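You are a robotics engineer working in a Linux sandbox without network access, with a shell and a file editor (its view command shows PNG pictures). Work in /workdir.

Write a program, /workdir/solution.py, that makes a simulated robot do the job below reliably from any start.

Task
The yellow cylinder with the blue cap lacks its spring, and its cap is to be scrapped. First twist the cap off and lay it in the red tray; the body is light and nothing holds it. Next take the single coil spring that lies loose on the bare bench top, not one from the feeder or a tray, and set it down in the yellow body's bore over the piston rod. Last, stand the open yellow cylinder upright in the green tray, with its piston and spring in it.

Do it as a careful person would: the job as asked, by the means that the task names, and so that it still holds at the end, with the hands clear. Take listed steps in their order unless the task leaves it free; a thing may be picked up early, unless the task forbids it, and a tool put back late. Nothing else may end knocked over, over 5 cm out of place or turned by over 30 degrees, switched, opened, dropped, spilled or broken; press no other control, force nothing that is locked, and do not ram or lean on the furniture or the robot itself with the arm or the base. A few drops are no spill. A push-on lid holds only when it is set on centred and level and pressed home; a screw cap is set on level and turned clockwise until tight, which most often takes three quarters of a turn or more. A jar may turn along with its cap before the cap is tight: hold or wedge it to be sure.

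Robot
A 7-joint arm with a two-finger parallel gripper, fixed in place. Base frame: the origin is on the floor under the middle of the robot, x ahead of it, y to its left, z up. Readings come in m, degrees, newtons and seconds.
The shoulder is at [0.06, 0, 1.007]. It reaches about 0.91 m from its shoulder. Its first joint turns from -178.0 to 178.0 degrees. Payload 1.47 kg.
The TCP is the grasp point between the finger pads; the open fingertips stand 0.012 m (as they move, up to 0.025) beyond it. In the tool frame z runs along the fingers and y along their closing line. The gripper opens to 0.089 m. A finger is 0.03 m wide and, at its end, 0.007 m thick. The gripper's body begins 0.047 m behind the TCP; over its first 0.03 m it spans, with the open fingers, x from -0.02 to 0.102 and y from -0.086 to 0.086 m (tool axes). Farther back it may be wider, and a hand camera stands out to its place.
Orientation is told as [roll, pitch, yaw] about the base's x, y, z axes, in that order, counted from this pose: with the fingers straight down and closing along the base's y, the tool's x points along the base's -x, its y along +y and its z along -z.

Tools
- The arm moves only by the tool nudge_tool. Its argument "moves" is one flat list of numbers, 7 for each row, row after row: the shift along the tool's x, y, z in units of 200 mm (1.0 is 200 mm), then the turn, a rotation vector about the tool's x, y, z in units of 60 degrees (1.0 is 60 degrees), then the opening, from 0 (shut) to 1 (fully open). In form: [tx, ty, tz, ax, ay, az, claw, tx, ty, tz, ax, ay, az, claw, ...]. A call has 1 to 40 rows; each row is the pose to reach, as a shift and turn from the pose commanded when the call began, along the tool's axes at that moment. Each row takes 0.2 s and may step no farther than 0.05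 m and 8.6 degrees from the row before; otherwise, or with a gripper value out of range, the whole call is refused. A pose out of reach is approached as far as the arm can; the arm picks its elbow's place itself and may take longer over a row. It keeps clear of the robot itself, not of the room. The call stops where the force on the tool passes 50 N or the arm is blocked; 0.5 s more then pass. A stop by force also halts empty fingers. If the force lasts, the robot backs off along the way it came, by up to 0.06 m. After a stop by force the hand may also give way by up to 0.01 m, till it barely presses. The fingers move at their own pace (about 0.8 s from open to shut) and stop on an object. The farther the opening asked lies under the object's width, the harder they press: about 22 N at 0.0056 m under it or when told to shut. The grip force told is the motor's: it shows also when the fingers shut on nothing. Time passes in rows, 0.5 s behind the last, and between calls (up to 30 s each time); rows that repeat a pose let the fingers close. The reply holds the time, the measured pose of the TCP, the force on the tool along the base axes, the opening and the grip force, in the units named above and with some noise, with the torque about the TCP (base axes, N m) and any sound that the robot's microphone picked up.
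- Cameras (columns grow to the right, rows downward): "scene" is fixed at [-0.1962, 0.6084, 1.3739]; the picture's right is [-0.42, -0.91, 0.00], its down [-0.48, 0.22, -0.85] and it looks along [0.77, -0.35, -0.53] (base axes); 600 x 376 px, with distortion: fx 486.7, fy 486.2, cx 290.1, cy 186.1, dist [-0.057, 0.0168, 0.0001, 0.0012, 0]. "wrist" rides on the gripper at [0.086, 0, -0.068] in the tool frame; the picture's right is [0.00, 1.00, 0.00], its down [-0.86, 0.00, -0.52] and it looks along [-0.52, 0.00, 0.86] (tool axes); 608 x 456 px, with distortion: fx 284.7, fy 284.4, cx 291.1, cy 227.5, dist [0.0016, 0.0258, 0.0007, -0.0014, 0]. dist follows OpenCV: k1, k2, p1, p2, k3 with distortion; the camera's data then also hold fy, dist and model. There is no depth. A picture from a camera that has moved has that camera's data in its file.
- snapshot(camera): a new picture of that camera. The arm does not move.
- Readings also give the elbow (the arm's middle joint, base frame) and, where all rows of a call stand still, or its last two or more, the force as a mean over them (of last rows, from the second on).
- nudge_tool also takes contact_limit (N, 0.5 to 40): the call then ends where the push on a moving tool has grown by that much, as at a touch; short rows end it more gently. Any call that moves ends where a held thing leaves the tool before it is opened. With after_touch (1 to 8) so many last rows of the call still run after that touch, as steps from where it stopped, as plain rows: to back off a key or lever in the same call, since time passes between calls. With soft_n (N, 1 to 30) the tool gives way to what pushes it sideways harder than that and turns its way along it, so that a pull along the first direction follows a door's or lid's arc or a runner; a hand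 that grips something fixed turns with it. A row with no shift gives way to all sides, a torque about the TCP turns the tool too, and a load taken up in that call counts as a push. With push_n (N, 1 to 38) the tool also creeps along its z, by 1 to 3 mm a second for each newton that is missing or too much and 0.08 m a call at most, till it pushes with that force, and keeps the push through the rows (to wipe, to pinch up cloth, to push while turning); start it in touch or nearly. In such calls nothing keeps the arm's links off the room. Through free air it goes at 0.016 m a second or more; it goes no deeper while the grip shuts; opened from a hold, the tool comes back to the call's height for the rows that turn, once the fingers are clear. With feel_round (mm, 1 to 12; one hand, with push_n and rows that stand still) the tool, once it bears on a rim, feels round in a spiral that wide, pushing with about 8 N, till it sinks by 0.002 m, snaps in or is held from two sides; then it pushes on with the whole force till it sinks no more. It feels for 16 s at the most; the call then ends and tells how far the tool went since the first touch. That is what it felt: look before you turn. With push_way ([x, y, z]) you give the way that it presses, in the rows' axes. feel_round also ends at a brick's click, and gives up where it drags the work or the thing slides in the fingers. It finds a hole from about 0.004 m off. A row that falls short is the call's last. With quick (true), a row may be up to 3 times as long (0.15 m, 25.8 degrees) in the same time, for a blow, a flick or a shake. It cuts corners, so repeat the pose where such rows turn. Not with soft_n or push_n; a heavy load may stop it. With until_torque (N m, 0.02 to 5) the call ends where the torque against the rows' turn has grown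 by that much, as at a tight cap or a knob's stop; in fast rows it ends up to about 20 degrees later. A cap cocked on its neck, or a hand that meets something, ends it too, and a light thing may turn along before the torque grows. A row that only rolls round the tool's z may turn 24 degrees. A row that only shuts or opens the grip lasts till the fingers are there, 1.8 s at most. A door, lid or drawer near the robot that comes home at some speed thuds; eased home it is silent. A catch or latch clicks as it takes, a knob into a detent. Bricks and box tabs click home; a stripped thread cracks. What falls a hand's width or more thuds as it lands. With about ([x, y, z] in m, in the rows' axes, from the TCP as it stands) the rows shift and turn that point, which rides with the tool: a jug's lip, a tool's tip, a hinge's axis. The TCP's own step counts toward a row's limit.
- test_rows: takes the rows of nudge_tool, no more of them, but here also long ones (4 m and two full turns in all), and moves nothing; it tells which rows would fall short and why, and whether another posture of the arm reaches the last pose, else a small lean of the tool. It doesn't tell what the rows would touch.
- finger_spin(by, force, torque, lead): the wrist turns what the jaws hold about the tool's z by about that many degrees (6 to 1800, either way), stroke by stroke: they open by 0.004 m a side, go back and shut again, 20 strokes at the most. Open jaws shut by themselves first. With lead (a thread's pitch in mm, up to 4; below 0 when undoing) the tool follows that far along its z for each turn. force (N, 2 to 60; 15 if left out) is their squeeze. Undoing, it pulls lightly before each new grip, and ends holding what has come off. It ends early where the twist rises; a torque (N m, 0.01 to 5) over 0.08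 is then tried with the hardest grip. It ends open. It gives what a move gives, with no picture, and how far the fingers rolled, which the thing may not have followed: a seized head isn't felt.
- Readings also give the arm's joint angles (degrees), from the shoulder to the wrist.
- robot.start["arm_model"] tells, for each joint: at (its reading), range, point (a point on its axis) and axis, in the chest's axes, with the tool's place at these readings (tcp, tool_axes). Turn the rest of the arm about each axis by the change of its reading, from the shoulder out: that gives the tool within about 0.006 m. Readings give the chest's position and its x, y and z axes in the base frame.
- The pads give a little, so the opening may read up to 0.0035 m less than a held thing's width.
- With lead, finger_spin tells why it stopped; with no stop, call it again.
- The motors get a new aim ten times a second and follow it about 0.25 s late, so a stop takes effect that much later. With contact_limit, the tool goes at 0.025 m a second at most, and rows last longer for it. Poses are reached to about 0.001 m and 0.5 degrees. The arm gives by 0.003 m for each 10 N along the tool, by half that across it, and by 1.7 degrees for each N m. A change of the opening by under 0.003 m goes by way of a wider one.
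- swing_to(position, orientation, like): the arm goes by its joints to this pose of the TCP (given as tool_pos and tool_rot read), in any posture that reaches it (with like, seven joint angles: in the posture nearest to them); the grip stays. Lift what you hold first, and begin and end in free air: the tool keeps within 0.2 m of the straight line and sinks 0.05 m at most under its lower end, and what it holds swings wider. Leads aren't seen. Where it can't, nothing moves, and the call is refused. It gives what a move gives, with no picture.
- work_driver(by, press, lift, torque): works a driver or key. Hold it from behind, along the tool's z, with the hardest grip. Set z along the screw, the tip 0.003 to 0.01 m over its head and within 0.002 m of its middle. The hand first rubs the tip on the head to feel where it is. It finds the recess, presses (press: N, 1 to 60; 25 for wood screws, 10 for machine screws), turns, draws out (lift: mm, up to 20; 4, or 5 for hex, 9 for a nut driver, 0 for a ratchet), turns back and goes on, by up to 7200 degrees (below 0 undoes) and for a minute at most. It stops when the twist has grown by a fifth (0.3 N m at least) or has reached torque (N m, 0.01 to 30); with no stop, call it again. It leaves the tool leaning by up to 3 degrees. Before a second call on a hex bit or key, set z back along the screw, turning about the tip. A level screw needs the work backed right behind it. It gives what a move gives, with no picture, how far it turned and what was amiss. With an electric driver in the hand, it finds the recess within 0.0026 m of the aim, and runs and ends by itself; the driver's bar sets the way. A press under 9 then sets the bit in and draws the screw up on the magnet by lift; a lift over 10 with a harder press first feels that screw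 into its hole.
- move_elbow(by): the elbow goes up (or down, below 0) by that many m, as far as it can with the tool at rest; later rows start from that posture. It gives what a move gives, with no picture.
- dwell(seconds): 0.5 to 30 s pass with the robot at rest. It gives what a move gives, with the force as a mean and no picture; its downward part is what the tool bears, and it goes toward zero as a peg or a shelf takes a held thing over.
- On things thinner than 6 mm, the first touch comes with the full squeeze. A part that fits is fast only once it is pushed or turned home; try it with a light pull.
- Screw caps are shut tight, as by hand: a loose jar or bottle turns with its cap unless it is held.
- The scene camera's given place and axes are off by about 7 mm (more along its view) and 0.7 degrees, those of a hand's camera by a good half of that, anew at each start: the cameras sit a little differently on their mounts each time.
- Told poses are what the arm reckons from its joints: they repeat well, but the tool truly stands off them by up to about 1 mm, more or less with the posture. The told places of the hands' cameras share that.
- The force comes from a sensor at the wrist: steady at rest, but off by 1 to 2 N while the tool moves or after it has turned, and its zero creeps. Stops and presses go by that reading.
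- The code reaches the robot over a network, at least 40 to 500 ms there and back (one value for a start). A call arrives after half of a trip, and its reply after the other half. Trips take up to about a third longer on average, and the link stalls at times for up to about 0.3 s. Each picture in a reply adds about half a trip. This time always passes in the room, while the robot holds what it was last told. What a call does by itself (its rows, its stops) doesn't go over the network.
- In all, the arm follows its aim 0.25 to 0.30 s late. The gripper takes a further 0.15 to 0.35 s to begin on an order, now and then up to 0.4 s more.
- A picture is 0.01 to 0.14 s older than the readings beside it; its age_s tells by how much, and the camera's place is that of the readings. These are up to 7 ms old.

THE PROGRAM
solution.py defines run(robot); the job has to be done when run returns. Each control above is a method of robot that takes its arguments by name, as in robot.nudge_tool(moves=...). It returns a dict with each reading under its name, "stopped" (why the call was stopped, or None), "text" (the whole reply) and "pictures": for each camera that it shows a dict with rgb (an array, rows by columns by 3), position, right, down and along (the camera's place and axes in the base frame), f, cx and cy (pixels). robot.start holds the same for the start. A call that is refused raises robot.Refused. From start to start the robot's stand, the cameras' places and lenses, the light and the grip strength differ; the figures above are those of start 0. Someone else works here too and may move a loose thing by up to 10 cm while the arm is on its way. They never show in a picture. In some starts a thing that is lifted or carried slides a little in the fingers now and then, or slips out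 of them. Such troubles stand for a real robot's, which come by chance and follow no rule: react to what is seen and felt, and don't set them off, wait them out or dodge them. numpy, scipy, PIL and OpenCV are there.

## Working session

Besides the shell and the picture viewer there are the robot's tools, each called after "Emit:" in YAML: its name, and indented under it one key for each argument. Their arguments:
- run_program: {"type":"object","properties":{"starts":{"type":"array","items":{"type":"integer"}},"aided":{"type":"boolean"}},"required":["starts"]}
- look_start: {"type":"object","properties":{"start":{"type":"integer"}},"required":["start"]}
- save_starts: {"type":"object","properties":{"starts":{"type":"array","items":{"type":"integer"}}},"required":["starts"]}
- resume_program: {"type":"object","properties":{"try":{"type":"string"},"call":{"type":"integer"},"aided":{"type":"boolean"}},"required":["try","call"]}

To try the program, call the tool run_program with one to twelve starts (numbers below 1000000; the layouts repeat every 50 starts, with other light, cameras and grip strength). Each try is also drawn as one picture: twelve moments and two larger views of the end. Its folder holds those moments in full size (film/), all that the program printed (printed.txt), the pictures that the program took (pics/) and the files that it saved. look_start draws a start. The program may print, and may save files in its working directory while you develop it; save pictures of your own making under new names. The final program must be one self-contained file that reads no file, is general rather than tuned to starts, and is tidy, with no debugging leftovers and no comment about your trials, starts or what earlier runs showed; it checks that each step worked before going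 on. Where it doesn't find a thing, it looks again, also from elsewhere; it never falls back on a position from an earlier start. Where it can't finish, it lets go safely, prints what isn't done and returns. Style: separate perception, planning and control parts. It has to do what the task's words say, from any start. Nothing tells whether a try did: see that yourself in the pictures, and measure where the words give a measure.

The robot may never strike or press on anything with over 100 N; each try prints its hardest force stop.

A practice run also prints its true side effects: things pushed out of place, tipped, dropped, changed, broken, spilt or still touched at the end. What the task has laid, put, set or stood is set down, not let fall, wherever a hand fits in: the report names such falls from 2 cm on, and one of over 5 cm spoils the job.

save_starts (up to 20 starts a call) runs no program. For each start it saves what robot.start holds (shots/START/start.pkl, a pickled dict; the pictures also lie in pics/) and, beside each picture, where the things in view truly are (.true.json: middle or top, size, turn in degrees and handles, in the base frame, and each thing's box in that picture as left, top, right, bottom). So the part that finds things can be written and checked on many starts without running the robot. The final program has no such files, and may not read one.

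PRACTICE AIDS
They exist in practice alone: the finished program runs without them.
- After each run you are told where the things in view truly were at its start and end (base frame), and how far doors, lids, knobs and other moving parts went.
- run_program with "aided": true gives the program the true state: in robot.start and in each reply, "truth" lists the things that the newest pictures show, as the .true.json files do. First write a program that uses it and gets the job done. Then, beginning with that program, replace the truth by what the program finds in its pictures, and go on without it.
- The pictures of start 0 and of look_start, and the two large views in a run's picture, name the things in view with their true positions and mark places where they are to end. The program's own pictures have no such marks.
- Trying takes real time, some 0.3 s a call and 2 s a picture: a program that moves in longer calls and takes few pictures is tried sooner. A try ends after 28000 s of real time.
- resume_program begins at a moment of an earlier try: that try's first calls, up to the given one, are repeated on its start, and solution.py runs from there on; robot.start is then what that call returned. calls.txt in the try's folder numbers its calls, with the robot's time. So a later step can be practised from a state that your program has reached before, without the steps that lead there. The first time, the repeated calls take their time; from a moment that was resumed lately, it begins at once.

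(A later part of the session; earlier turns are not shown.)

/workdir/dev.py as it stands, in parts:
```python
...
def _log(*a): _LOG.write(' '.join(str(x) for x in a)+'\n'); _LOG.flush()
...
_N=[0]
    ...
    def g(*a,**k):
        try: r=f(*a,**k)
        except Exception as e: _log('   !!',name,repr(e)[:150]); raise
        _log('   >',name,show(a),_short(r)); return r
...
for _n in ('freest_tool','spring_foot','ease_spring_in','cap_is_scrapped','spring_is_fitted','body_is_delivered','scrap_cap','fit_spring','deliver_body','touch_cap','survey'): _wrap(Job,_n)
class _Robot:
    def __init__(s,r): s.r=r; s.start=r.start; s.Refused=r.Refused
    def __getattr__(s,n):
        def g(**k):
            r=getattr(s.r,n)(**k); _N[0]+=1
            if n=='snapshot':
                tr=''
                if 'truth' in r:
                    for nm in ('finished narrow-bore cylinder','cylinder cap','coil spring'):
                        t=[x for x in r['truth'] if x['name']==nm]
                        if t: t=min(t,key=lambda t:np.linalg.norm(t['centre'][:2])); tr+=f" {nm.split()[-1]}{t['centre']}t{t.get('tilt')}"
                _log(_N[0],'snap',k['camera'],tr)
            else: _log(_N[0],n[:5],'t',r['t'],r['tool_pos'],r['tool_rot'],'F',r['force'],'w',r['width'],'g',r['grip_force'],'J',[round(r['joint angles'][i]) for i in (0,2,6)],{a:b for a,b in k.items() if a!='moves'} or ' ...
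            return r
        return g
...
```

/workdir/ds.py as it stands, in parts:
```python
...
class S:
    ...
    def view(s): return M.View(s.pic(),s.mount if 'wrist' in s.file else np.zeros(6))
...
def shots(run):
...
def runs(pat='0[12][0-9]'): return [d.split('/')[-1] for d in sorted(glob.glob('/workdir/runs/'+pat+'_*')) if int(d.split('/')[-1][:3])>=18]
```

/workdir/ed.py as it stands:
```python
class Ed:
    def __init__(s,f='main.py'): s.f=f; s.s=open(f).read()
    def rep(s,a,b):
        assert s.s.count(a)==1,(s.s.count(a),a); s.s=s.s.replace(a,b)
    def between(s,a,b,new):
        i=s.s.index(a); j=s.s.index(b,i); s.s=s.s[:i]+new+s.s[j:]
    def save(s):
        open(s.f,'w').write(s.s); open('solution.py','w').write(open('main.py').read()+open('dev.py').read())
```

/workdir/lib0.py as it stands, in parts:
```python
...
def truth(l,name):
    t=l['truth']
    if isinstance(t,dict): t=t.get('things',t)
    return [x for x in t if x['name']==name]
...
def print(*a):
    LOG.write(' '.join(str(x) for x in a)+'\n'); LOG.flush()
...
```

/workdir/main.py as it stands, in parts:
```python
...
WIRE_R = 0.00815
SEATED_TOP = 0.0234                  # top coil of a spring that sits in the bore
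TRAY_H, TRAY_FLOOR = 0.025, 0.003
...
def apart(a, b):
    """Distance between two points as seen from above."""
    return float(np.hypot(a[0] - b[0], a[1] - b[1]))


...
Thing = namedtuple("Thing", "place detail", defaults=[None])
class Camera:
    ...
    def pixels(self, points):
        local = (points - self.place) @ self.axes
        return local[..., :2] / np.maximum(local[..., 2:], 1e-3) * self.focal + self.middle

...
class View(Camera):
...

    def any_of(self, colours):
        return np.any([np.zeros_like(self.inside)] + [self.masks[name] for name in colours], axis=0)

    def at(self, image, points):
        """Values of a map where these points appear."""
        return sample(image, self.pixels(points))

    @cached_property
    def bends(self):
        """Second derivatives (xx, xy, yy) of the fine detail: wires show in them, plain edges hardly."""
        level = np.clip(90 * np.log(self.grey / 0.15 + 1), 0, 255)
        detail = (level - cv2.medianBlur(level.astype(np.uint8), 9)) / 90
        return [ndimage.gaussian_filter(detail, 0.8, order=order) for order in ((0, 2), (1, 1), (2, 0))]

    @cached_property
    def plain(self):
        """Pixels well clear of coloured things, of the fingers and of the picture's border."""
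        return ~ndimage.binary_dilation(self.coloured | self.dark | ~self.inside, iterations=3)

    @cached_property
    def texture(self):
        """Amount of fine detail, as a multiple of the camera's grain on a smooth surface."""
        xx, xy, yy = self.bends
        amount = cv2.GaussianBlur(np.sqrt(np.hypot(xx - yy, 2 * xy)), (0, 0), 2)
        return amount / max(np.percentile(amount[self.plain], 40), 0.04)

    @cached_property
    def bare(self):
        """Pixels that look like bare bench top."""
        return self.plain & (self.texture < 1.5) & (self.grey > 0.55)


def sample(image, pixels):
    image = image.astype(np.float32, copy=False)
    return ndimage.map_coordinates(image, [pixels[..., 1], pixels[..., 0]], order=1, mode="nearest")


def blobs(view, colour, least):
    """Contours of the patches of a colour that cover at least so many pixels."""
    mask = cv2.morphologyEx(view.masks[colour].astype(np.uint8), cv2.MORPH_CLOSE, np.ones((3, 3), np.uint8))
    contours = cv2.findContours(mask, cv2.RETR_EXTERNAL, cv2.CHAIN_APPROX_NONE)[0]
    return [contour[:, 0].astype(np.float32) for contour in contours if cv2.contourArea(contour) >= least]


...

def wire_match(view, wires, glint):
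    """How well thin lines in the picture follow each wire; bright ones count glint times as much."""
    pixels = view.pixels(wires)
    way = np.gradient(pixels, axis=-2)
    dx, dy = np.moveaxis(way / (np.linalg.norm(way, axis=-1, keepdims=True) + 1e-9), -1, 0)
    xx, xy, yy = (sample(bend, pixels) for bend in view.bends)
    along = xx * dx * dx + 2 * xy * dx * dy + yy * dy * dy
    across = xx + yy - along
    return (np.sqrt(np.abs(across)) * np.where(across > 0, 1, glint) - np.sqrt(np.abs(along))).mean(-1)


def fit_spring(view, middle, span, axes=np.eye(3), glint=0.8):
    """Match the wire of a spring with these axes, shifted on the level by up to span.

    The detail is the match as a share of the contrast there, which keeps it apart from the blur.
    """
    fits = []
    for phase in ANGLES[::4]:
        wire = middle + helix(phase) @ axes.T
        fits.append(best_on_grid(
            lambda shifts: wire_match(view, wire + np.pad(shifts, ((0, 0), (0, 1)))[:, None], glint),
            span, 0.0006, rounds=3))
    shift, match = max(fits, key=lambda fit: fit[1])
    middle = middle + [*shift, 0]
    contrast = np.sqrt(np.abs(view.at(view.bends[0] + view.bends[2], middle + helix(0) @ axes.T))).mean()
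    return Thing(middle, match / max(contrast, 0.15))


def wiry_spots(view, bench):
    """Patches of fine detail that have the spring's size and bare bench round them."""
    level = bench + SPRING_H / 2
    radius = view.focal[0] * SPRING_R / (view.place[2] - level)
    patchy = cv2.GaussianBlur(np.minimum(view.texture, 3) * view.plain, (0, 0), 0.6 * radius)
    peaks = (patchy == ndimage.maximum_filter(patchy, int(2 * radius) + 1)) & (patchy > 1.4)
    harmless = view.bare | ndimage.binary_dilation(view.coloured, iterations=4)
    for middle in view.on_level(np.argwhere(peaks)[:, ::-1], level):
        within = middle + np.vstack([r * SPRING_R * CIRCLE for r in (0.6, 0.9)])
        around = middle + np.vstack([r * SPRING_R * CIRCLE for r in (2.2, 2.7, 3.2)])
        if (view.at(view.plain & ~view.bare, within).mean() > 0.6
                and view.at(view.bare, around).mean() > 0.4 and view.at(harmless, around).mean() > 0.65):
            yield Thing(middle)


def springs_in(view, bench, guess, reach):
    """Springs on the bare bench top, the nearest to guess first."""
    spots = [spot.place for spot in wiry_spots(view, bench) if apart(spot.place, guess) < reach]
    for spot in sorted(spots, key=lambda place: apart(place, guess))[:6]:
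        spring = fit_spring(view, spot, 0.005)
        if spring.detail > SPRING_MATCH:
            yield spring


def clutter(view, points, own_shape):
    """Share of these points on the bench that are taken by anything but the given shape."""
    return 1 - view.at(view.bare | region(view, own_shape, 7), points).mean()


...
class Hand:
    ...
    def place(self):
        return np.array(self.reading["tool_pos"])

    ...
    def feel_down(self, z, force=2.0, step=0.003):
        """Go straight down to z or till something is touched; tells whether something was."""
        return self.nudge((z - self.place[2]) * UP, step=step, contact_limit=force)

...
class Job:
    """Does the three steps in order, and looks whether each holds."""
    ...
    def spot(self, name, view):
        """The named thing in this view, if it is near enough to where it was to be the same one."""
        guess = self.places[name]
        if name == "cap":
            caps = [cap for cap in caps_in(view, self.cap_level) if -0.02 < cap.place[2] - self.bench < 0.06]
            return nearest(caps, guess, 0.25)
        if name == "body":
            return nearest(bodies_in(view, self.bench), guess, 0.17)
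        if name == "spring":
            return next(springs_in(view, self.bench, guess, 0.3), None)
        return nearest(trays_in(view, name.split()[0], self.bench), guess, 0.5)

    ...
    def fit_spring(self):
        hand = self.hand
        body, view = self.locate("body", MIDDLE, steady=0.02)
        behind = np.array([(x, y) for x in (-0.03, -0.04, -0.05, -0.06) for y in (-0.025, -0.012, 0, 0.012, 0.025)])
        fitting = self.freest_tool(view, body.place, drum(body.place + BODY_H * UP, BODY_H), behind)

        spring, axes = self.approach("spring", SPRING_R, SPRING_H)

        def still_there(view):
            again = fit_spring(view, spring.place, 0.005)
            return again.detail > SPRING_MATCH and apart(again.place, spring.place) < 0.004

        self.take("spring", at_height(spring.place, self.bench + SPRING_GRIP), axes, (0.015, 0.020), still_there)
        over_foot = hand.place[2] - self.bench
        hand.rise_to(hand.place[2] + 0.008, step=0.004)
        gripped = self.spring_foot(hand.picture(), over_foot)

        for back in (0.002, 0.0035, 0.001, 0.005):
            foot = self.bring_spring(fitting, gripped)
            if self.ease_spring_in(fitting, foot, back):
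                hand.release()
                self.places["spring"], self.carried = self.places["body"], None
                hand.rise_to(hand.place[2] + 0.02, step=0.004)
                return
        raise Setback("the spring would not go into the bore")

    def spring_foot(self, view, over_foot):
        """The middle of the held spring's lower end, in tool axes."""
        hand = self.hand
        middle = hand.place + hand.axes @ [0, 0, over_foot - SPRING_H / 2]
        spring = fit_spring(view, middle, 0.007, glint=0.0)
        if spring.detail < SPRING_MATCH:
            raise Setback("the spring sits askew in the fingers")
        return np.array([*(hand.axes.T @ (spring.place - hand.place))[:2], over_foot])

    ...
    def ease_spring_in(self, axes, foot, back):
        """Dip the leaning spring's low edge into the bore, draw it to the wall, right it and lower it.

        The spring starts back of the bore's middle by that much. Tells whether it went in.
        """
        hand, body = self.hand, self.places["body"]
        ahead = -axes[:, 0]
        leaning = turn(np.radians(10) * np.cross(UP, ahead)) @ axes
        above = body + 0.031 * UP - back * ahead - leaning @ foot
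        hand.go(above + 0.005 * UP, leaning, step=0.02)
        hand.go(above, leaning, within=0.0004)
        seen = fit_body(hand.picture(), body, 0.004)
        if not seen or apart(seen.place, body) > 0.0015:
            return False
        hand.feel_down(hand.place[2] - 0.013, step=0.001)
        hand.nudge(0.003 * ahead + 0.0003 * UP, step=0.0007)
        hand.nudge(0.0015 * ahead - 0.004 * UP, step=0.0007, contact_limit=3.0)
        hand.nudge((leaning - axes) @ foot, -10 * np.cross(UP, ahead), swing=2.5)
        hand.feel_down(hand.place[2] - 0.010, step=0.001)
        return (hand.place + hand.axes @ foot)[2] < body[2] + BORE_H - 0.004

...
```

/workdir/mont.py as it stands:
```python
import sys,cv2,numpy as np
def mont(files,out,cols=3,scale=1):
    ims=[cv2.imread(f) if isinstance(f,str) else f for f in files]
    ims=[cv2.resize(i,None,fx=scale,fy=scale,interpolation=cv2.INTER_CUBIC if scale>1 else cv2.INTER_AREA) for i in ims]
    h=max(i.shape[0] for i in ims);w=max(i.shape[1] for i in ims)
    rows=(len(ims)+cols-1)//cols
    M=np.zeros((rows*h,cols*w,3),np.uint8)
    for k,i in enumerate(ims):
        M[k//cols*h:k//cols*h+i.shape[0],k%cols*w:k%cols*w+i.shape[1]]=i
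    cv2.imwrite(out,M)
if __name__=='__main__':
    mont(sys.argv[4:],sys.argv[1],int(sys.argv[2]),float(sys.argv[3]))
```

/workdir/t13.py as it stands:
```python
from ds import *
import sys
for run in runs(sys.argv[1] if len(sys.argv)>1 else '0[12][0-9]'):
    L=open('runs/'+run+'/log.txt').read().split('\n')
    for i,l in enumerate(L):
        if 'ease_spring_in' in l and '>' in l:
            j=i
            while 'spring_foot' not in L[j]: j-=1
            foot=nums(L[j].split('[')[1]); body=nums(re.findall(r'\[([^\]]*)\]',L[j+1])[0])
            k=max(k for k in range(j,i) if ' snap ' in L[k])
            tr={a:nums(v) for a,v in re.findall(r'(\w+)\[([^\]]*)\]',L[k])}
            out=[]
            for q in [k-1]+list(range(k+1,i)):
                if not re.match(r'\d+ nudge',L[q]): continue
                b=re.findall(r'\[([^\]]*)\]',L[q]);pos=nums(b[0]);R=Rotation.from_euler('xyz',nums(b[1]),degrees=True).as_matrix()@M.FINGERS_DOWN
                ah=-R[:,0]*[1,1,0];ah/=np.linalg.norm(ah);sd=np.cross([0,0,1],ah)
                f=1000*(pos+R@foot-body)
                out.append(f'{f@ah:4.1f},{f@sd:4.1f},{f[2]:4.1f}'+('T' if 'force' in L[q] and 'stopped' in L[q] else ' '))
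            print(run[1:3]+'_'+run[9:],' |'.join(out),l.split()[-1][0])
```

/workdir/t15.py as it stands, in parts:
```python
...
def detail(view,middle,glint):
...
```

View /workdir/v/a.png

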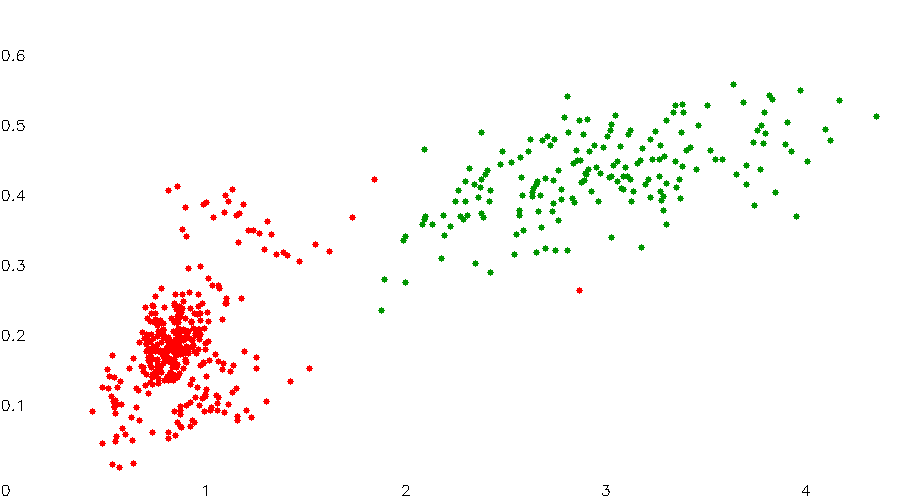

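```bash
cd /workdir && cat > t17.py <<'EOF'
from ds import *
from mont import mont
from scipy import ndimage
def benchtop(v,th=0.02):
    level=np.clip(90*np.log(v.grey/0.15+1),0,255).astype(np.uint8)
    coarse=cv2.medianBlur(level,9)/90
    slope=ndimage.gaussian_gradient_magnitude(coarse,1.5)
    lab,n=ndimage.label(v.plain&(slope<th))
    bright=np.bincount(lab[v.grey>0.92],minlength=n+1); size=np.bincount(lab.ravel(),minlength=n+1)
    ok=(bright>0.2*size)&(size>1500); ok[0]=False
    return ok[lab]
if __name__=='__main__':
    ims=[]
    for run,ns in (('020_start27',(70,76,78,80,87,193)),('019_start11',(64,69)),('020_start31',(64,)),('018_start45',(67,)),('020_start22',(63,)),('019_start20',(64,))):
        for s in shots(run):
            if s.n in ns:
                v=s.view(); im=np.clip(v.rgb*170,0,255).astype(np.uint8)[...,::-1].copy()
                m=benchtop(v,0.012); im[m]=im[m]*[0.6,1,0.6]; ims.append(im)
    mont(ims,'v/a.png',4,0.6)
EOF
python3 t17.py
```

```text
(no output)
```

View /workdir/v/a.png

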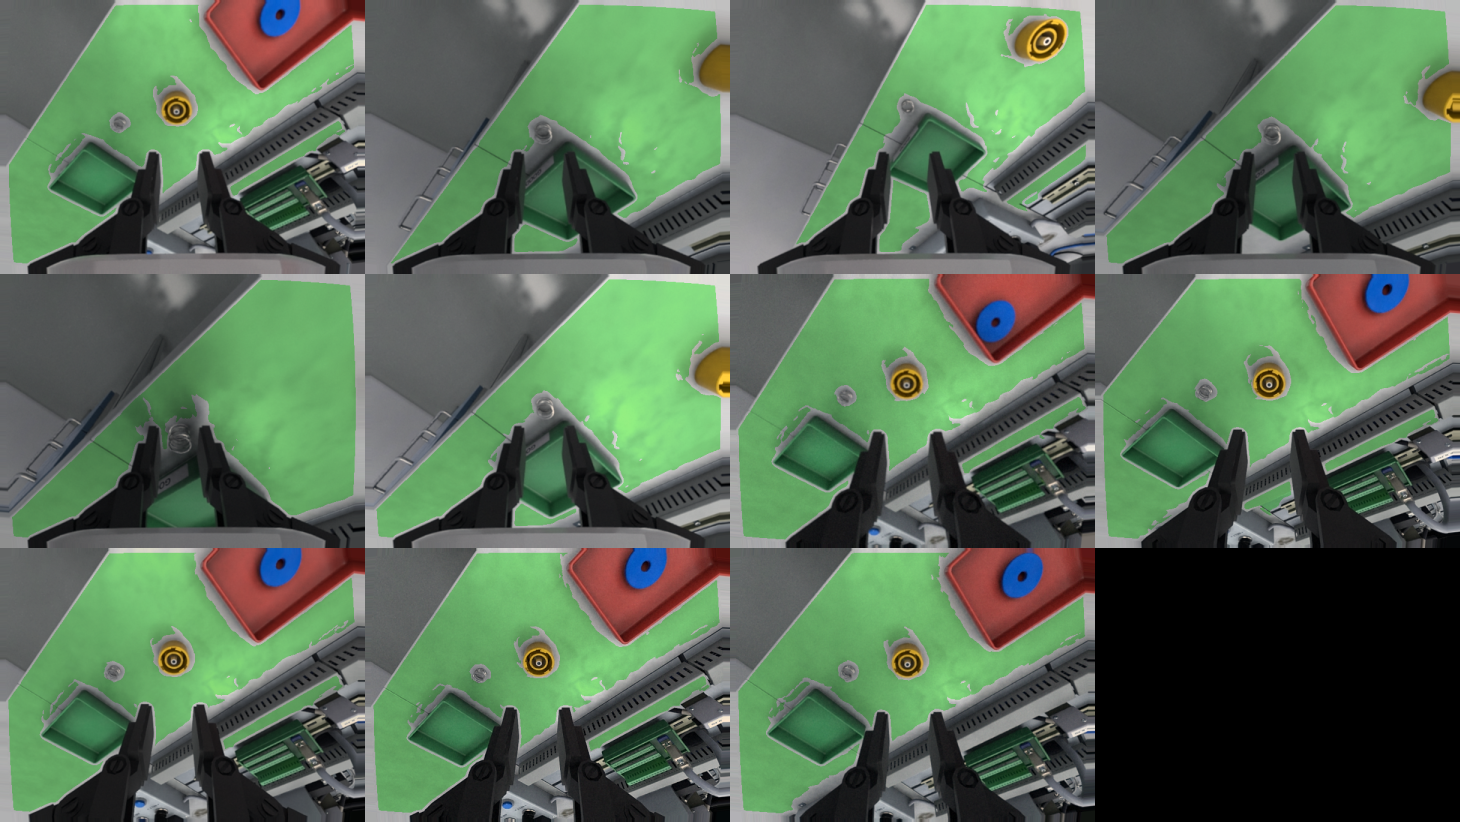

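```bash
cd /workdir && cp main.py src/main_020.py && cat > /tmp/e2.py <<'EOF'
from ed import Ed
e=Ed()
e.rep('''SEATED_TOP = 0.0234 ''','''ROD_H = 0.026
SEATED_TOP = 0.0234 ''')
e.between('''    @cached_property
    def bends(self):''','''    @cached_property
    def plain(self):''','''    @cached_property
    def levels(self):
        """Logarithmic brightness, split into its coarse part and its fine detail."""
        level = np.clip(90 * np.log(self.grey / 0.15 + 1), 0, 255)
        coarse = cv2.medianBlur(level.astype(np.uint8), 9)
        return coarse / 90, (level - coarse) / 90

    @cached_property
    def bends(self):
        """Second derivatives (xx, xy, yy) of the fine detail: wires show in them, plain edges hardly."""
        return [ndimage.gaussian_filter(self.levels[1], 0.8, order=order) for order in ((0, 2), (1, 1), (2, 0))]

''')
e.rep('''        return self.plain & (self.texture < 1.5) & (self.grey > 0.55)
''','''        return self.plain & (self.texture < 1.5) & (self.grey > 0.55)

    @cached_property
    def bench_top(self):
        """Pixels within the bench's edges: the hull of the large, bright areas that have no step in them."""
        labels, count = ndimage.label(self.plain & (ndimage.gaussian_gradient_magnitude(self.levels[0], 1.5) < 0.012))
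        size = np.bincount(labels.ravel(), minlength=count + 1)
        bright = np.bincount(labels[self.grey > 0.92], minlength=count + 1)
        rows, columns = np.nonzero(((bright > 0.2 * size) & (size > 1500))[labels] & (labels > 0))
        mask = np.zeros(labels.shape, np.uint8)
        if len(rows):
            cv2.fillConvexPoly(mask, cv2.convexHull(np.int32(np.stack([columns, rows], axis=1))), 1)
        return mask > 0
''')
e.rep('''def wire_match(view, wires, glint):
    """How well thin lines in the picture follow each wire; bright ones count glint times as much."""''','''def wire_match(view, wires):
    """How well thin lines in the picture, dark or bright, follow each wire."""''')
e.rep('''    across = xx + yy - along
    return (np.sqrt(np.abs(across)) * np.where(across > 0, 1, glint) - np.sqrt(np.abs(along))).mean(-1)''','''    return (np.sqrt(np.abs(xx + yy - along)) - np.sqrt(np.abs(along))).mean(-1)''')
e.rep('''axes=np.eye(3), glint=0.8):''','''axes=np.eye(3)):''')
e.rep('''[:, None], glint),''','''[:, None]),''')
e.rep('''0.007, glint=0.0)''','''0.007)''')
e.rep('''    """Patches of fine detail that have the spring's size and bare bench round them."""''','''    """Patches of fine detail that have the spring's size and bare bench round them.

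    The detail tells how many times more of it there is in the patch than anywhere next to it.
    """''')
e.rep('''& (patchy > 1.4)
''','''& (patchy > 1.4) & view.bench_top
''')
e.rep('''            yield Thing(middle)
''','''            texture = view.texture * view.plain
            yield Thing(middle, view.at(texture, within).mean() / np.percentile(view.at(texture, around), 95))
''')
e.between('''def springs_in(''','''def clutter(''','''def find_spring(view, bench, guess, reach):
    """The likeliest spring on the bare bench top within reach of guess."""
    spots = [spot for spot in wiry_spots(view, bench) if apart(spot.place, guess) < reach]
    best, best_score = None, -np.inf
    for spot in sorted(spots, key=lambda spot: apart(spot.place, guess))[:6]:
        spring = fit_spring(view, spot.place, 0.005)
        likeness = spring.detail + 0.1 * min(spot.detail, 2.5)
        score = likeness - 0.5 * apart(spring.place, guess)
        if likeness > 0.42 and score > best_score:
            best, best_score = spring, score
    return best


''')
e.rep('''next(springs_in(view, self.bench, guess, 0.3), None)''','''find_spring(view, self.bench, guess, 0.3)''')
e.rep('''for back in (0.002, 0.0035, 0.001, 0.005):''','''for back in (0.0012, 0.0, 0.0025, -0.0012, 0.004):''')
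e.rep('''        hand.feel_down(hand.place[2] - 0.013, step=0.001)
''','''        hand.feel_down(hand.place[2] - 0.013, step=0.001)
        if (hand.place + hand.axes @ foot)[2] > body[2] + ROD_H - 0.0012:
            return False
''')
e.save()
EOF
PYTHONPATH=. python3 /tmp/e2.py; cat > t18.py <<'EOF'
from ds import *
from multiprocessing import Pool
def work(run):
    rows=[]
    for s in shots(run):
        if s.pos is None or 'wrist' not in s.file or s.w>0.035 and s.w<0.045 or 'spring' not in s.truth: continue
        if not any('spot spring' in l or 'spot body' in l for l in s.lines) or s.truth['spring'][2]>0.8 : continue
        v=s.view(); found=False
        for sp in M.wiry_spots(v,s.bench):
            d=M.apart(sp.place,s.truth['spring'])
            if d>0.35: continue
            t=M.fit_spring(v,sp.place,0.005); found|=d<0.012
            rows.append((d<0.012,t.detail+0.1*min(sp.detail,2.5),t.detail,sp.detail,d,run,s.n))
        if not found: print('missed',run,s.n,round(s.pos[2]-0.79,3),v.pixels(s.truth['spring']).round())
    return rows
if __name__=='__main__':
    R=sum(Pool(2).map(work,runs()),[])
    for r in sorted([r for r in R if r[0]],key=lambda r:r[1])[:5]+sorted([r for r in R if not r[0]],key=lambda r:-r[1])[:6]: print(np.round(r[:5],2),r[5:])
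    print(sum(r[0] for r in R),len(R))
EOF
python3 t18.py
```

```text
missed 020_start27 98 0.083 [ 33. 231.]
missed 020_start27 121 0.083 [ 37. 232.]
missed 020_start27 144 0.083 [ 38. 231.]
missed 020_start27 166 0.084 [ 41. 232.]
missed 020_start27 186 0.081 [ 39. 233.]
[1.   0.44 0.25 1.89 0.  ] ('019_start11', 62)
[1.   0.46 0.27 1.95 0.  ] ('019_start11', 64)
[1.   0.49 0.3  1.91 0.  ] ('019_start11', 58)
[1.   0.53 0.43 1.04 0.01] ('020_start27', 82)
[1.   0.54 0.33 2.14 0.01] ('019_start28', 63)
[0.   0.51 0.36 1.48 0.22] ('020_start27', 103)
[0.   0.51 0.38 1.25 0.31] ('020_start27', 103)
[0.   0.42 0.33 0.94 0.12] ('019_start14', 64)
[0.   0.39 0.29 0.99 0.12] ('020_start22', 63)
[0.   0.39 0.3  0.88 0.12] ('020_start24', 63)
[0.   0.39 0.3  0.91 0.12] ('020_start31', 64)
185 466
```

```bash
cd /workdir
python3 - <<'EOF'
s=open('/workdir/dev.py').read()
s=s.replace('''class _Robot:
''','''INJECT=[]
import random as _rnd, os as _os
_rnd.seed(_os.urandom(8)); _JOB=[]; _INJ=[_rnd.choice(INJECT)] if INJECT else []
_ji=Job.__init__
def _jinit(s,r): _ji(s,r); _JOB.append(s)
Job.__init__=_jinit
def _inject(r,k):
    job=_JOB[0]; rows=np.array(k['moves']).reshape(-1,7)
    if not (_INJ and job.carried and job.carried[0]==_INJ[0].rstrip('!') and np.hypot(*rows[-1,:2])*0.2>0.03): return
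    kind=_INJ.pop(); claw=rows[-1,6]; j=_rnd.randrange(len(rows)); _log('   INJECT',kind,j,len(rows))
    tilt=_rnd.uniform(8,14)*_rnd.choice((-1,1))*('!' in kind)
    rows=rows[:j+1]; r.nudge_tool(moves=rows.ravel().tolist())
    if tilt: r.nudge_tool(moves=[0,0,0,0,tilt/120,0,claw,0,0,0,0,tilt/60,0,claw])
    o=(job.hand.width+0.006)/0.089
    r.nudge_tool(moves=[0,0,0,0,0,0,o]*4)
    k['moves']=[0,0,-0.03,0,-tilt/120,0,o,0,0,-0.03,0,-tilt/60,0,o]+[0,0,-0.03,0,-tilt/60,0,claw]*4
class _Robot:
''')
s=s.replace('''            r=getattr(s.r,n)(**k); _N[0]+=1
''','''            if n=='nudge_tool': _inject(s.r,k)
            r=getattr(s.r,n)(**k); _N[0]+=1
''')
open('/workdir/dev.py','w').write(s)
EOF
cat > mk.sh <<'EOF'
#!/bin/sh
# mk.sh "['spring']" : dev solution with forced drops
cd /workdir; cat main.py dev.py | sed "s/^INJECT=\[\]/INJECT=${1:-[]}/" > solution.py; grep ^INJECT solution.py
EOF
chmod +x mk.sh; ./mk.sh "['spring','spring!','body','body!']"
```

```text
INJECT=['spring','spring!','body','body!']
```

Emit:
run_program:
  starts: [0,1,2,3,4,5]
  aided: true

```text
start 0: the program ran to its end; ended at 205 s after 209 calls; force stops 0; side effects: none; picture: runs/021_start0/film.png
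truly, at the start (base frame, m): finished narrow-bore cylinder middle [0.417, 0.446, 0.802], turned -45.0 degrees; coil spring middle [0.445, 0.361, 0.798], turned -45.0 degrees; yellow finished cylinder bore top [0.417, 0.446, 0.793], turned -75.0 degrees; good tray top [0.558, 0.304, 0.793], turned -45.0 degrees; cylinder cap middle [0.417, 0.446, 0.814], turned -45.0 degrees; parts tray middle [0.558, 0.304, 0.802], turned -45.0 degrees; narrow piston middle [0.417, 0.446, 0.804], turned -75.0 degrees; parts tray middle [0.311, 0.552, 0.802], turned -45.0 degrees
truly, at the end (base frame, m): finished narrow-bore cylinder middle [0.418, 0.449, 0.802], turned -38.0 degrees; coil spring middle [0.447, 0.495, 0.799], turned 38.0 degrees; yellow finished cylinder bore top [0.418, 0.449, 0.793], turned -68.0 degrees; good tray top [0.558, 0.304, 0.793], turned -45.0 degrees; narrow piston middle [0.418, 0.449, 0.804], turned -69.0 degrees; cylinder cap middle [0.31, 0.553, 0.799], turned 98.0 degrees; parts tray middle [0.311, 0.552, 0.802], turned -45.0 degrees; parts tray middle [0.558, 0.304, 0.802], turned -45.0 degrees; belt switch middle [0.776, 0.43, 0.849], turned to 0.0 degrees (shut -50.0, open 50.0); fallen cylinder cap middle [0.514, 0.782, 0.795], turned -25.0 degrees; spring shuttle middle [0.72, 0.772, 0.81], slid to 0.0 (shut 0.0, open 0.069); coil spring middle [0.691, 0.801, 0.819], turned -45.0 degrees
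truly, parts that move: cap feed button slides from 0 (shut) to 4 (open) mm: -0 at the start, -0 to -0 on the way, -0 at the end; belt switch turns from -50 (shut) to 50 (open) degrees: 0 at the start, 0 to 0 on the way, 0 at the end; spring feed button slides from 0 (shut) to 4 (open) mm: -0 at the start, -0 to -0 on the way, -0 at the end; air valve turns from 0 (shut) to 90 (open) degrees: 90 at the start, 90 to 90 on the way, 90 at the end; test button slides from 0 (shut) to 4 (open) mm: -0 at the start, -0 to -0 on the way, -0 at the end; spring shuttle slides from 0 (shut) to 69 (open) mm: 0 at the start, 0 to 0 on the way, 0 at the end; reset button slides from 0 (shut) to 4 (open) mm: -0 at the start, -0 to -0 on the way, -0 at the end; main switch turns from 0 (shut) to 90 (open) degrees: 90 at the start, 90 to 90 on the way, 90 at the end
Trying again: the part slipped out of the fingers.
Trying again: the spring has moved.
Trying again: the spring has moved.
Trying again: the spring has moved.
Trying again: the spring is not seen at rest.
Trying again: the spring has moved.
Not done, as too many attempts failed: the spring is not in the bore; the cylinder is not in the green tray.

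start 1: the program ran to its end; ended at 180 s after 148 calls; force stops 0; side effects: none; picture: runs/021_start1/film.png
truly, at the start (base frame, m): finished narrow-bore cylinder middle [0.523, 0.41, 0.802], turned -45.0 degrees; coil spring middle [0.551, 0.325, 0.798], turned -45.0 degrees; yellow finished cylinder bore top [0.523, 0.41, 0.793], turned -75.0 degrees; good tray top [0.665, 0.269, 0.793], turned -45.0 degrees; parts tray middle [0.665, 0.269, 0.802], turned -45.0 degrees; cylinder cap middle [0.523, 0.41, 0.814], turned -45.0 degrees
truly, at the end (base frame, m): finished narrow-bore cylinder middle [0.665, 0.269, 0.806], turned -60.0 degrees; coil spring middle [0.665, 0.269, 0.809], turned -58.0 degrees; yellow finished cylinder bore top [0.665, 0.269, 0.797], turned -90.0 degrees; good tray top [0.665, 0.269, 0.793], turned -45.0 degrees; narrow piston middle [0.666, 0.269, 0.808], turned -87.0 degrees; parts tray middle [0.665, 0.269, 0.802], turned -45.0 degrees; cap feed button middle [0.838, 0.35, 0.84], slid to -0.0 (shut 0.0, open 0.004); spring feed button middle [0.875, 0.314, 0.84], slid to -0.0 (shut 0.0, open 0.004); belt switch middle [0.882, 0.395, 0.849], turned to 0.0 degrees (shut -50.0, open 50.0); air valve middle [0.928, 0.35, 0.849], turned to 90.0 degrees (shut 0.0, open 90.0); reset button middle [0.948, 0.24, 0.84], slid to -0.0 (shut 0.0, open 0.004); emergency stop middle [1.026, 0.244, 0.862], slid to 0.0 (shut 0.0, open 0.008); tester guard lid middle [1.056, 0.392, 0.849], turned to -0.0 degrees (shut 0.0, open 100.0); wide-bore cylinder body middle [1.06, 0.138, 0.806], turned -45.0 degrees
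truly, parts that move: cap feed button slides from 0 (shut) to 4 (open) mm: -0 at the start, -0 to -0 on the way, -0 at the end; belt switch turns from -50 (shut) to 50 (open) degrees: 0 at the start, 0 to 0 on the way, 0 at the end; spring feed button slides from 0 (shut) to 4 (open) mm: -0 at the start, -0 to -0 on the way, -0 at the end; air valve turns from 0 (shut) to 90 (open) degrees: 90 at the start, 90 to 90 on the way, 90 at the end; test button slides from 0 (shut) to 4 (open) mm: -0 at the start, -0 to -0 on the way, -0 at the end; spring shuttle slides from 0 (shut) to 69 (open) mm: 0 at the start, 0 to 0 on the way, 0 at the end; reset button slides from 0 (shut) to 4 (open) mm: -0 at the start, -0 to -0 on the way, -0 at the end; tester guard lid turns from 0 (shut) to 100 (open) degrees: -0 at the start, -0 to -0 on the way, -0 at the end
Trying again: the part slipped out of the fingers.
Done: the cap lies in the red tray, and the cylinder with its spring stands in the green tray.

start 2: the program ran to its end; ended at 220 s after 145 calls; force stops 0; side effects: none; picture: runs/021_start2/film.png
truly, at the start (base frame, m): finished narrow-bore cylinder middle [0.452, 0.481, 0.802], turned -45.0 degrees; coil spring middle [0.481, 0.396, 0.798], turned -45.0 degrees; yellow finished cylinder bore top [0.452, 0.481, 0.793], turned -75.0 degrees; good tray top [0.594, 0.34, 0.793], turned -45.0 degrees; parts tray middle [0.346, 0.587, 0.802], turned -45.0 degrees; cylinder cap middle [0.452, 0.481, 0.814], turned -45.0 degrees
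truly, at the end (base frame, m): finished narrow-bore cylinder middle [0.594, 0.34, 0.806], turned -50.0 degrees; coil spring middle [0.594, 0.341, 0.809], turned -50.0 degrees; yellow finished cylinder bore top [0.594, 0.34, 0.797], turned -80.0 degrees; good tray top [0.594, 0.34, 0.793], turned -45.0 degrees; narrow piston middle [0.594, 0.341, 0.808], turned -80.0 degrees; parts tray middle [0.594, 0.34, 0.802], turned -45.0 degrees; cap feed button middle [0.767, 0.421, 0.84], slid to -0.0 (shut 0.0, open 0.004); spring feed button middle [0.804, 0.384, 0.84], slid to -0.0 (shut 0.0, open 0.004); test button middle [0.841, 0.348, 0.84], slid to -0.0 (shut 0.0, open 0.004); belt switch middle [0.812, 0.466, 0.849], turned to 0.0 degrees (shut -50.0, open 50.0); air valve middle [0.857, 0.42, 0.849], turned to 90.0 degrees (shut 0.0, open 90.0); reset button middle [0.877, 0.311, 0.84], slid to -0.0 (shut 0.0, open 0.004); main switch middle [0.902, 0.375, 0.849], turned to 90.0 degrees (shut 0.0, open 90.0); emergency stop middle [0.955, 0.315, 0.862], slid to 0.0 (shut 0.0, open 0.008); wide-bore cylinder body middle [0.989, 0.209, 0.806], turned -45.0 degrees
truly, parts that move: cap feed button slides from 0 (shut) to 4 (open) mm: -0 at the start, -0 to -0 on the way, -0 at the end; belt switch turns from -50 (shut) to 50 (open) degrees: 0 at the start, 0 to 0 on the way, 0 at the end; spring feed button slides from 0 (shut) to 4 (open) mm: -0 at the start, -0 to -0 on the way, -0 at the end; air valve turns from 0 (shut) to 90 (open) degrees: 90 at the start, 90 to 90 on the way, 90 at the end; test button slides from 0 (shut) to 4 (open) mm: -0 at the start, -0 to -0 on the way, -0 at the end; spring shuttle slides from 0 (shut) to 69 (open) mm: 0 at the start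, 0 to 0 on the way, 0 at the end; reset button slides from 0 (shut) to 4 (open) mm: -0 at the start, -0 to -0 on the way, -0 at the end; main switch turns from 0 (shut) to 90 (open) degrees: 90 at the start, 90 to 90 on the way, 90 at the end
Trying again: the part slipped out of the fingers.
Done: the cap lies in the red tray, and the cylinder with its spring stands in the green tray.

start 3: the program ran to its end; ended at 183 s after 158 calls; force stops 0; side effects: none; picture: runs/021_start3/film.png
truly, at the start (base frame, m): finished narrow-bore cylinder middle [0.523, 0.481, 0.802], turned -45.0 degrees; coil spring middle [0.552, 0.396, 0.798], turned -45.0 degrees; yellow finished cylinder bore top [0.523, 0.481, 0.793], turned -75.0 degrees; good tray top [0.665, 0.339, 0.793], turned -45.0 degrees; cylinder cap middle [0.523, 0.481, 0.814], turned -45.0 degrees; parts tray middle [0.665, 0.339, 0.802], turned -45.0 degrees; parts tray middle [0.417, 0.587, 0.802], turned -45.0 degrees
truly, at the end (base frame, m): finished narrow-bore cylinder middle [0.665, 0.338, 0.806], turned -54.0 degrees; coil spring middle [0.665, 0.338, 0.809], turned -94.0 degrees; yellow finished cylinder bore top [0.665, 0.338, 0.797], turned -84.0 degrees; good tray top [0.665, 0.339, 0.793], turned -45.0 degrees; narrow piston middle [0.665, 0.338, 0.808], turned -83.0 degrees; parts tray middle [0.665, 0.339, 0.802], turned -45.0 degrees; cap feed button middle [0.838, 0.421, 0.84], slid to -0.0 (shut 0.0, open 0.004); spring feed button middle [0.875, 0.384, 0.84], slid to -0.0 (shut 0.0, open 0.004); test button middle [0.911, 0.347, 0.84], slid to -0.0 (shut 0.0, open 0.004); belt switch middle [0.882, 0.465, 0.849], turned to 0.0 degrees (shut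 -50.0, open 50.0); air valve middle [0.928, 0.42, 0.849], turned to 90.0 degrees (shut 0.0, open 90.0); reset button middle [0.948, 0.31, 0.84], slid to -0.0 (shut 0.0, open 0.004); main switch middle [0.973, 0.375, 0.849], turned to 90.0 degrees (shut 0.0, open 90.0); emergency stop middle [1.026, 0.315, 0.862], slid to 0.0 (shut 0.0, open 0.008); parts tray middle [0.417, 0.587, 0.802], turned -45.0 degrees; tester guard lid middle [1.056, 0.462, 0.849], turned to -0.0 degrees (shut 0.0, open 100.0)
truly, parts that move: cap feed button slides from 0 (shut) to 4 (open) mm: -0 at the start, -0 to -0 on the way, -0 at the end; belt switch turns from -50 (shut) to 50 (open) degrees: 0 at the start, 0 to 0 on the way, 0 at the end; spring feed button slides from 0 (shut) to 4 (open) mm: -0 at the start, -0 to -0 on the way, -0 at the end; air valve turns from 0 (shut) to 90 (open) degrees: 90 at the start, 90 to 90 on the way, 90 at the end; test button slides from 0 (shut) to 4 (open) mm: -0 at the start, -0 to -0 on the way, -0 at the end; main switch turns from 0 (shut) to 90 (open) degrees: 90 at the start, 90 to 90 on the way, 90 at the end; reset button slides from 0 (shut) to 4 (open) mm: -0 at the start, -0 to -0 on the way, -0 at the end; spring shuttle slides from 0 (shut) to 69 (open) mm: 0 at the start, 0 to 0 on the way, 0 at the end
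Trying again: the part slipped out of the fingers.
Done: the cap lies in the red tray, and the cylinder with its spring stands in the green tray.

start 4: the program ran to its end; ended at 219 s after 150 calls; force stops 0; side effects: none; picture: runs/021_start4/film.png
truly, at the start (base frame, m): finished narrow-bore cylinder middle [0.452, 0.41, 0.802], turned -45.0 degrees; coil spring middle [0.481, 0.325, 0.798], turned -45.0 degrees; yellow finished cylinder bore top [0.452, 0.41, 0.793], turned -75.0 degrees; good tray top [0.594, 0.269, 0.793], turned -45.0 degrees; parts tray middle [0.346, 0.516, 0.802], turned -45.0 degrees; cylinder cap middle [0.452, 0.41, 0.814], turned -45.0 degrees
truly, at the end (base frame, m): finished narrow-bore cylinder middle [0.595, 0.268, 0.806], turned -56.0 degrees; coil spring middle [0.594, 0.268, 0.809], turned -52.0 degrees; yellow finished cylinder bore top [0.595, 0.268, 0.797], turned -86.0 degrees; good tray top [0.594, 0.269, 0.793], turned -45.0 degrees; narrow piston middle [0.595, 0.268, 0.808], turned -85.0 degrees; parts tray middle [0.594, 0.269, 0.802], turned -45.0 degrees; cap feed button middle [0.767, 0.35, 0.84], slid to -0.0 (shut 0.0, open 0.004); spring feed button middle [0.804, 0.314, 0.84], slid to -0.0 (shut 0.0, open 0.004); test button middle [0.841, 0.277, 0.84], slid to -0.0 (shut 0.0, open 0.004); belt switch middle [0.812, 0.395, 0.849], turned to 0.0 degrees (shut -50.0, open 50.0); air valve middle [0.857, 0.35, 0.849], turned to 90.0 degrees (shut 0.0, open 90.0); reset button middle [0.877, 0.24, 0.84], slid to -0.0 (shut 0.0, open 0.004); emergency stop middle [0.955, 0.244, 0.862], slid to 0.0 (shut 0.0, open 0.008); cylinder cap middle [0.346, 0.518, 0.799], turned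 99.0 degrees; parts tray middle [0.346, 0.516, 0.802], turned -45.0 degrees; tester guard lid middle [0.985, 0.392, 0.849], turned to -0.0 degrees (shut 0.0, open 100.0)
truly, parts that move: cap feed button slides from 0 (shut) to 4 (open) mm: -0 at the start, -0 to -0 on the way, -0 at the end; belt switch turns from -50 (shut) to 50 (open) degrees: 0 at the start, 0 to 0 on the way, 0 at the end; spring feed button slides from 0 (shut) to 4 (open) mm: -0 at the start, -0 to -0 on the way, -0 at the end; air valve turns from 0 (shut) to 90 (open) degrees: 90 at the start, 90 to 90 on the way, 90 at the end; test button slides from 0 (shut) to 4 (open) mm: -0 at the start, -0 to -0 on the way, -0 at the end; spring shuttle slides from 0 (shut) to 69 (open) mm: 0 at the start, 0 to 0 on the way, 0 at the end; reset button slides from 0 (shut) to 4 (open) mm: -0 at the start, -0 to -0 on the way, -0 at the end; tester guard lid turns from 0 (shut) to 100 (open) degrees: -0 at the start, -0 to -0 on the way, -0 at the end
Trying again: the part slipped out of the fingers.
Done: the cap lies in the red tray, and the cylinder with its spring stands in the green tray.

start 5: the program ran to its end; ended at 219 s after 153 calls; force stops 0; side effects: none; picture: runs/021_start5/film.png
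truly, at the start (base frame, m): finished narrow-bore cylinder middle [0.488, 0.446, 0.802], turned -45.0 degrees; coil spring middle [0.516, 0.361, 0.798], turned -45.0 degrees; yellow finished cylinder bore top [0.488, 0.446, 0.793], turned -75.0 degrees; good tray top [0.629, 0.304, 0.793], turned -45.0 degrees; parts tray middle [0.382, 0.552, 0.802], turned -45.0 degrees; cylinder cap middle [0.488, 0.446, 0.814], turned -45.0 degrees
truly, at the end (base frame, m): finished narrow-bore cylinder middle [0.63, 0.304, 0.806], turned -55.0 degrees; coil spring middle [0.63, 0.305, 0.809], turned -54.0 degrees; yellow finished cylinder bore top [0.63, 0.304, 0.797], turned -85.0 degrees; good tray top [0.629, 0.304, 0.793], turned -45.0 degrees; narrow piston middle [0.629, 0.305, 0.808], turned -86.0 degrees; parts tray middle [0.629, 0.304, 0.802], turned -45.0 degrees; cap feed button middle [0.802, 0.386, 0.84], slid to -0.0 (shut 0.0, open 0.004); spring feed button middle [0.839, 0.349, 0.84], slid to -0.0 (shut 0.0, open 0.004); test button middle [0.876, 0.312, 0.84], slid to -0.0 (shut 0.0, open 0.004); belt switch middle [0.847, 0.43, 0.849], turned to 0.0 degrees (shut -50.0, open 50.0); air valve middle [0.892, 0.385, 0.849], turned to 90.0 degrees (shut 0.0, open 90.0); reset button middle [0.913, 0.275, 0.84], slid to -0.0 (shut 0.0, open 0.004); main switch middle [0.937, 0.34, 0.849], turned to 90.0 degrees (shut 0.0, open 90.0); emergency stop middle [0.991, 0.28, 0.862], slid to 0.0 (shut 0.0, open 0.008); cylinder cap middle [0.383, 0.553, 0.799], turned 99.0 degrees; parts tray middle [0.382, 0.552, 0.802], turned -45.0 degrees
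truly, parts that move: cap feed button slides from 0 (shut) to 4 (open) mm: -0 at the start, -0 to -0 on the way, -0 at the end; belt switch turns from -50 (shut) to 50 (open) degrees: 0 at the start, 0 to 0 on the way, 0 at the end; spring feed button slides from 0 (shut) to 4 (open) mm: -0 at the start, -0 to -0 on the way, -0 at the end; air valve turns from 0 (shut) to 90 (open) degrees: 90 at the start, 90 to 90 on the way, 90 at the end; test button slides from 0 (shut) to 4 (open) mm: -0 at the start, -0 to -0 on the way, -0 at the end; spring shuttle slides from 0 (shut) to 69 (open) mm: 0 at the start, 0 to 0 on the way, 0 at the end; reset button slides from 0 (shut) to 4 (open) mm: -0 at the start, -0 to -0 on the way, -0 at the end; main switch turns from 0 (shut) to 90 (open) degrees: 90 at the start, 90 to 90 on the way, 90 at the end
Trying again: the part slipped out of the fingers.
Done: the cap lies in the red tray, and the cylinder with its spring stands in the green tray.
```

```bash
cd /workdir; for s in 0 1 2 3 4 5; do echo "== $s"; grep -A14 INJECT runs/021_start$s/log.txt | grep -E "INJECT|snap|!!" | head -4 | cut -c1-150; done; python3 t13.py 021; python3 - <<'EOF'
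from ds import *
from mont import mont
S=[s for s in shots('021_start0') if s.n>80 and any('spring  T' in l or 'spot spring' in l for l in s.lines)]
print([(s.n,s.truth.get('spring'),s.tilt.get('spring')) for s in S[:8]])
mont([s.file for s in S[2:8]],'v/a.png',3,0.8)
EOF
```

```text
== 0
   INJECT spring! 2 3
   !! fit_spring Setback('the part slipped out of the fingers')
89 snap wrist  cylinder[0.418, 0.449, 0.802]t0 cap[0.31, 0.553, 0.799]t0 spring[0.443, 0.492, 0.799]t90
91 snap wrist  cylinder[0.418, 0.449, 0.802]t0 cap[0.31, 0.553, 0.799]t0 spring[0.443, 0.492, 0.799]t90
== 1
   INJECT body! 1 4
   !! deliver_body Setback('the part slipped out of the fingers')
117 snap wrist  cylinder[0.569, 0.377, 0.802]t0 cap[0.416, 0.516, 0.799]t0 spring[0.569, 0.377, 0.805]t0
120 snap wrist  cylinder[0.569, 0.377, 0.802]t0 cap[0.416, 0.516, 0.799]t0 spring[0.569, 0.377, 0.805]t0
== 2
   INJECT body 3 4
   !! deliver_body Setback('the part slipped out of the fingers')
116 snap wrist  cylinder[0.519, 0.42, 0.802]t0 cap[0.346, 0.59, 0.799]t0 spring[0.518, 0.421, 0.805]t0
119 snap wrist  cylinder[0.519, 0.42, 0.802]t0 cap[0.346, 0.59, 0.799]t0 spring[0.518, 0.421, 0.805]t0
== 3
   INJECT spring! 3 4
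   !! fit_spring Setback('the part slipped out of the fingers')
84 snap wrist  cylinder[0.524, 0.479, 0.802]t0 cap[0.417, 0.587, 0.799]t0 spring[0.564, 0.476, 0.798]t0
86 snap wrist  cylinder[0.524, 0.479, 0.802]t0 cap[0.417, 0.587, 0.799]t0 spring[0.564, 0.476, 0.798]t0
== 4
   INJECT body 1 4
   !! deliver_body Setback('the part slipped out of the fingers')
119 snap wrist  cylinder[0.488, 0.379, 0.802]t0 cap[0.346, 0.518, 0.799]t0 spring[0.488, 0.379, 0.805]t0
122 snap wrist  cylinder[0.488, 0.379, 0.802]t0 cap[0.346, 0.518, 0.799]t0 spring[0.488, 0.379, 0.805]t0
== 5
   INJECT body! 0 4
   !! deliver_body Setback('the part slipped out of the fingers')
121 snap wrist  cylinder[0.497, 0.429, 0.802]t0 cap[0.383, 0.553, 0.799]t0 spring[0.497, 0.429, 0.805]t0
124 snap wrist  cylinder[0.497, 0.429, 0.802]t0 cap[0.383, 0.553, 0.799]t0 spring[0.497, 0.429, 0.805]t0
21_1 -1.1,-0.2,30.9  |-0.9, 0.3,21.4T | 1.4, 0.3,21.0  | 3.7, 0.2,18.0  | 3.7,-0.7,17.9  | 3.7,-0.2,12.9T T
21_2 -1.8,-0.4,31.7  |-1.7,-0.2,18.0  | 2.0,-0.3,18.5  | 2.8, 0.2,15.9  | 2.8,-0.8,14.1  | 3.4, 0.0,13.1T T
21_3 -1.2,-0.1,31.0  |-0.8,-0.0,19.9T | 1.8,-0.1,20.0  | 3.0,-0.1,16.0  | 3.6,-0.1,17.0  | 3.5, 0.1,13.0T T
21_4 -1.0,-0.3,31.1  |-0.9, 0.3,21.4T | 1.9,-0.1,21.5  | 3.2,-0.3,17.5  | 3.3,-0.4,17.8  | 3.3,-0.4,12.7T T
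21_5 -0.6,-0.7,31.3  |-0.7, 0.2,21.0T | 1.6, 0.1,21.2  | 3.5, 0.3,17.8  | 3.4, 0.0,17.6  | 3.4, 0.2,13.3T T
[(81, array([0.509, 0.426, 0.798]), '0'), (85, array([0.509, 0.426, 0.807]), '0'), (96, array([0.443, 0.492, 0.799]), '90'), (98, array([0.443, 0.492, 0.799]), '90'), (100, array([0.443, 0.492, 0.799]), '90'), (102, array([0.443, 0.492, 0.799]), '90'), (104, array([0.443, 0.492, 0.799]), '90'), (106, array([0.443, 0.492, 0.799]), '90')]
```

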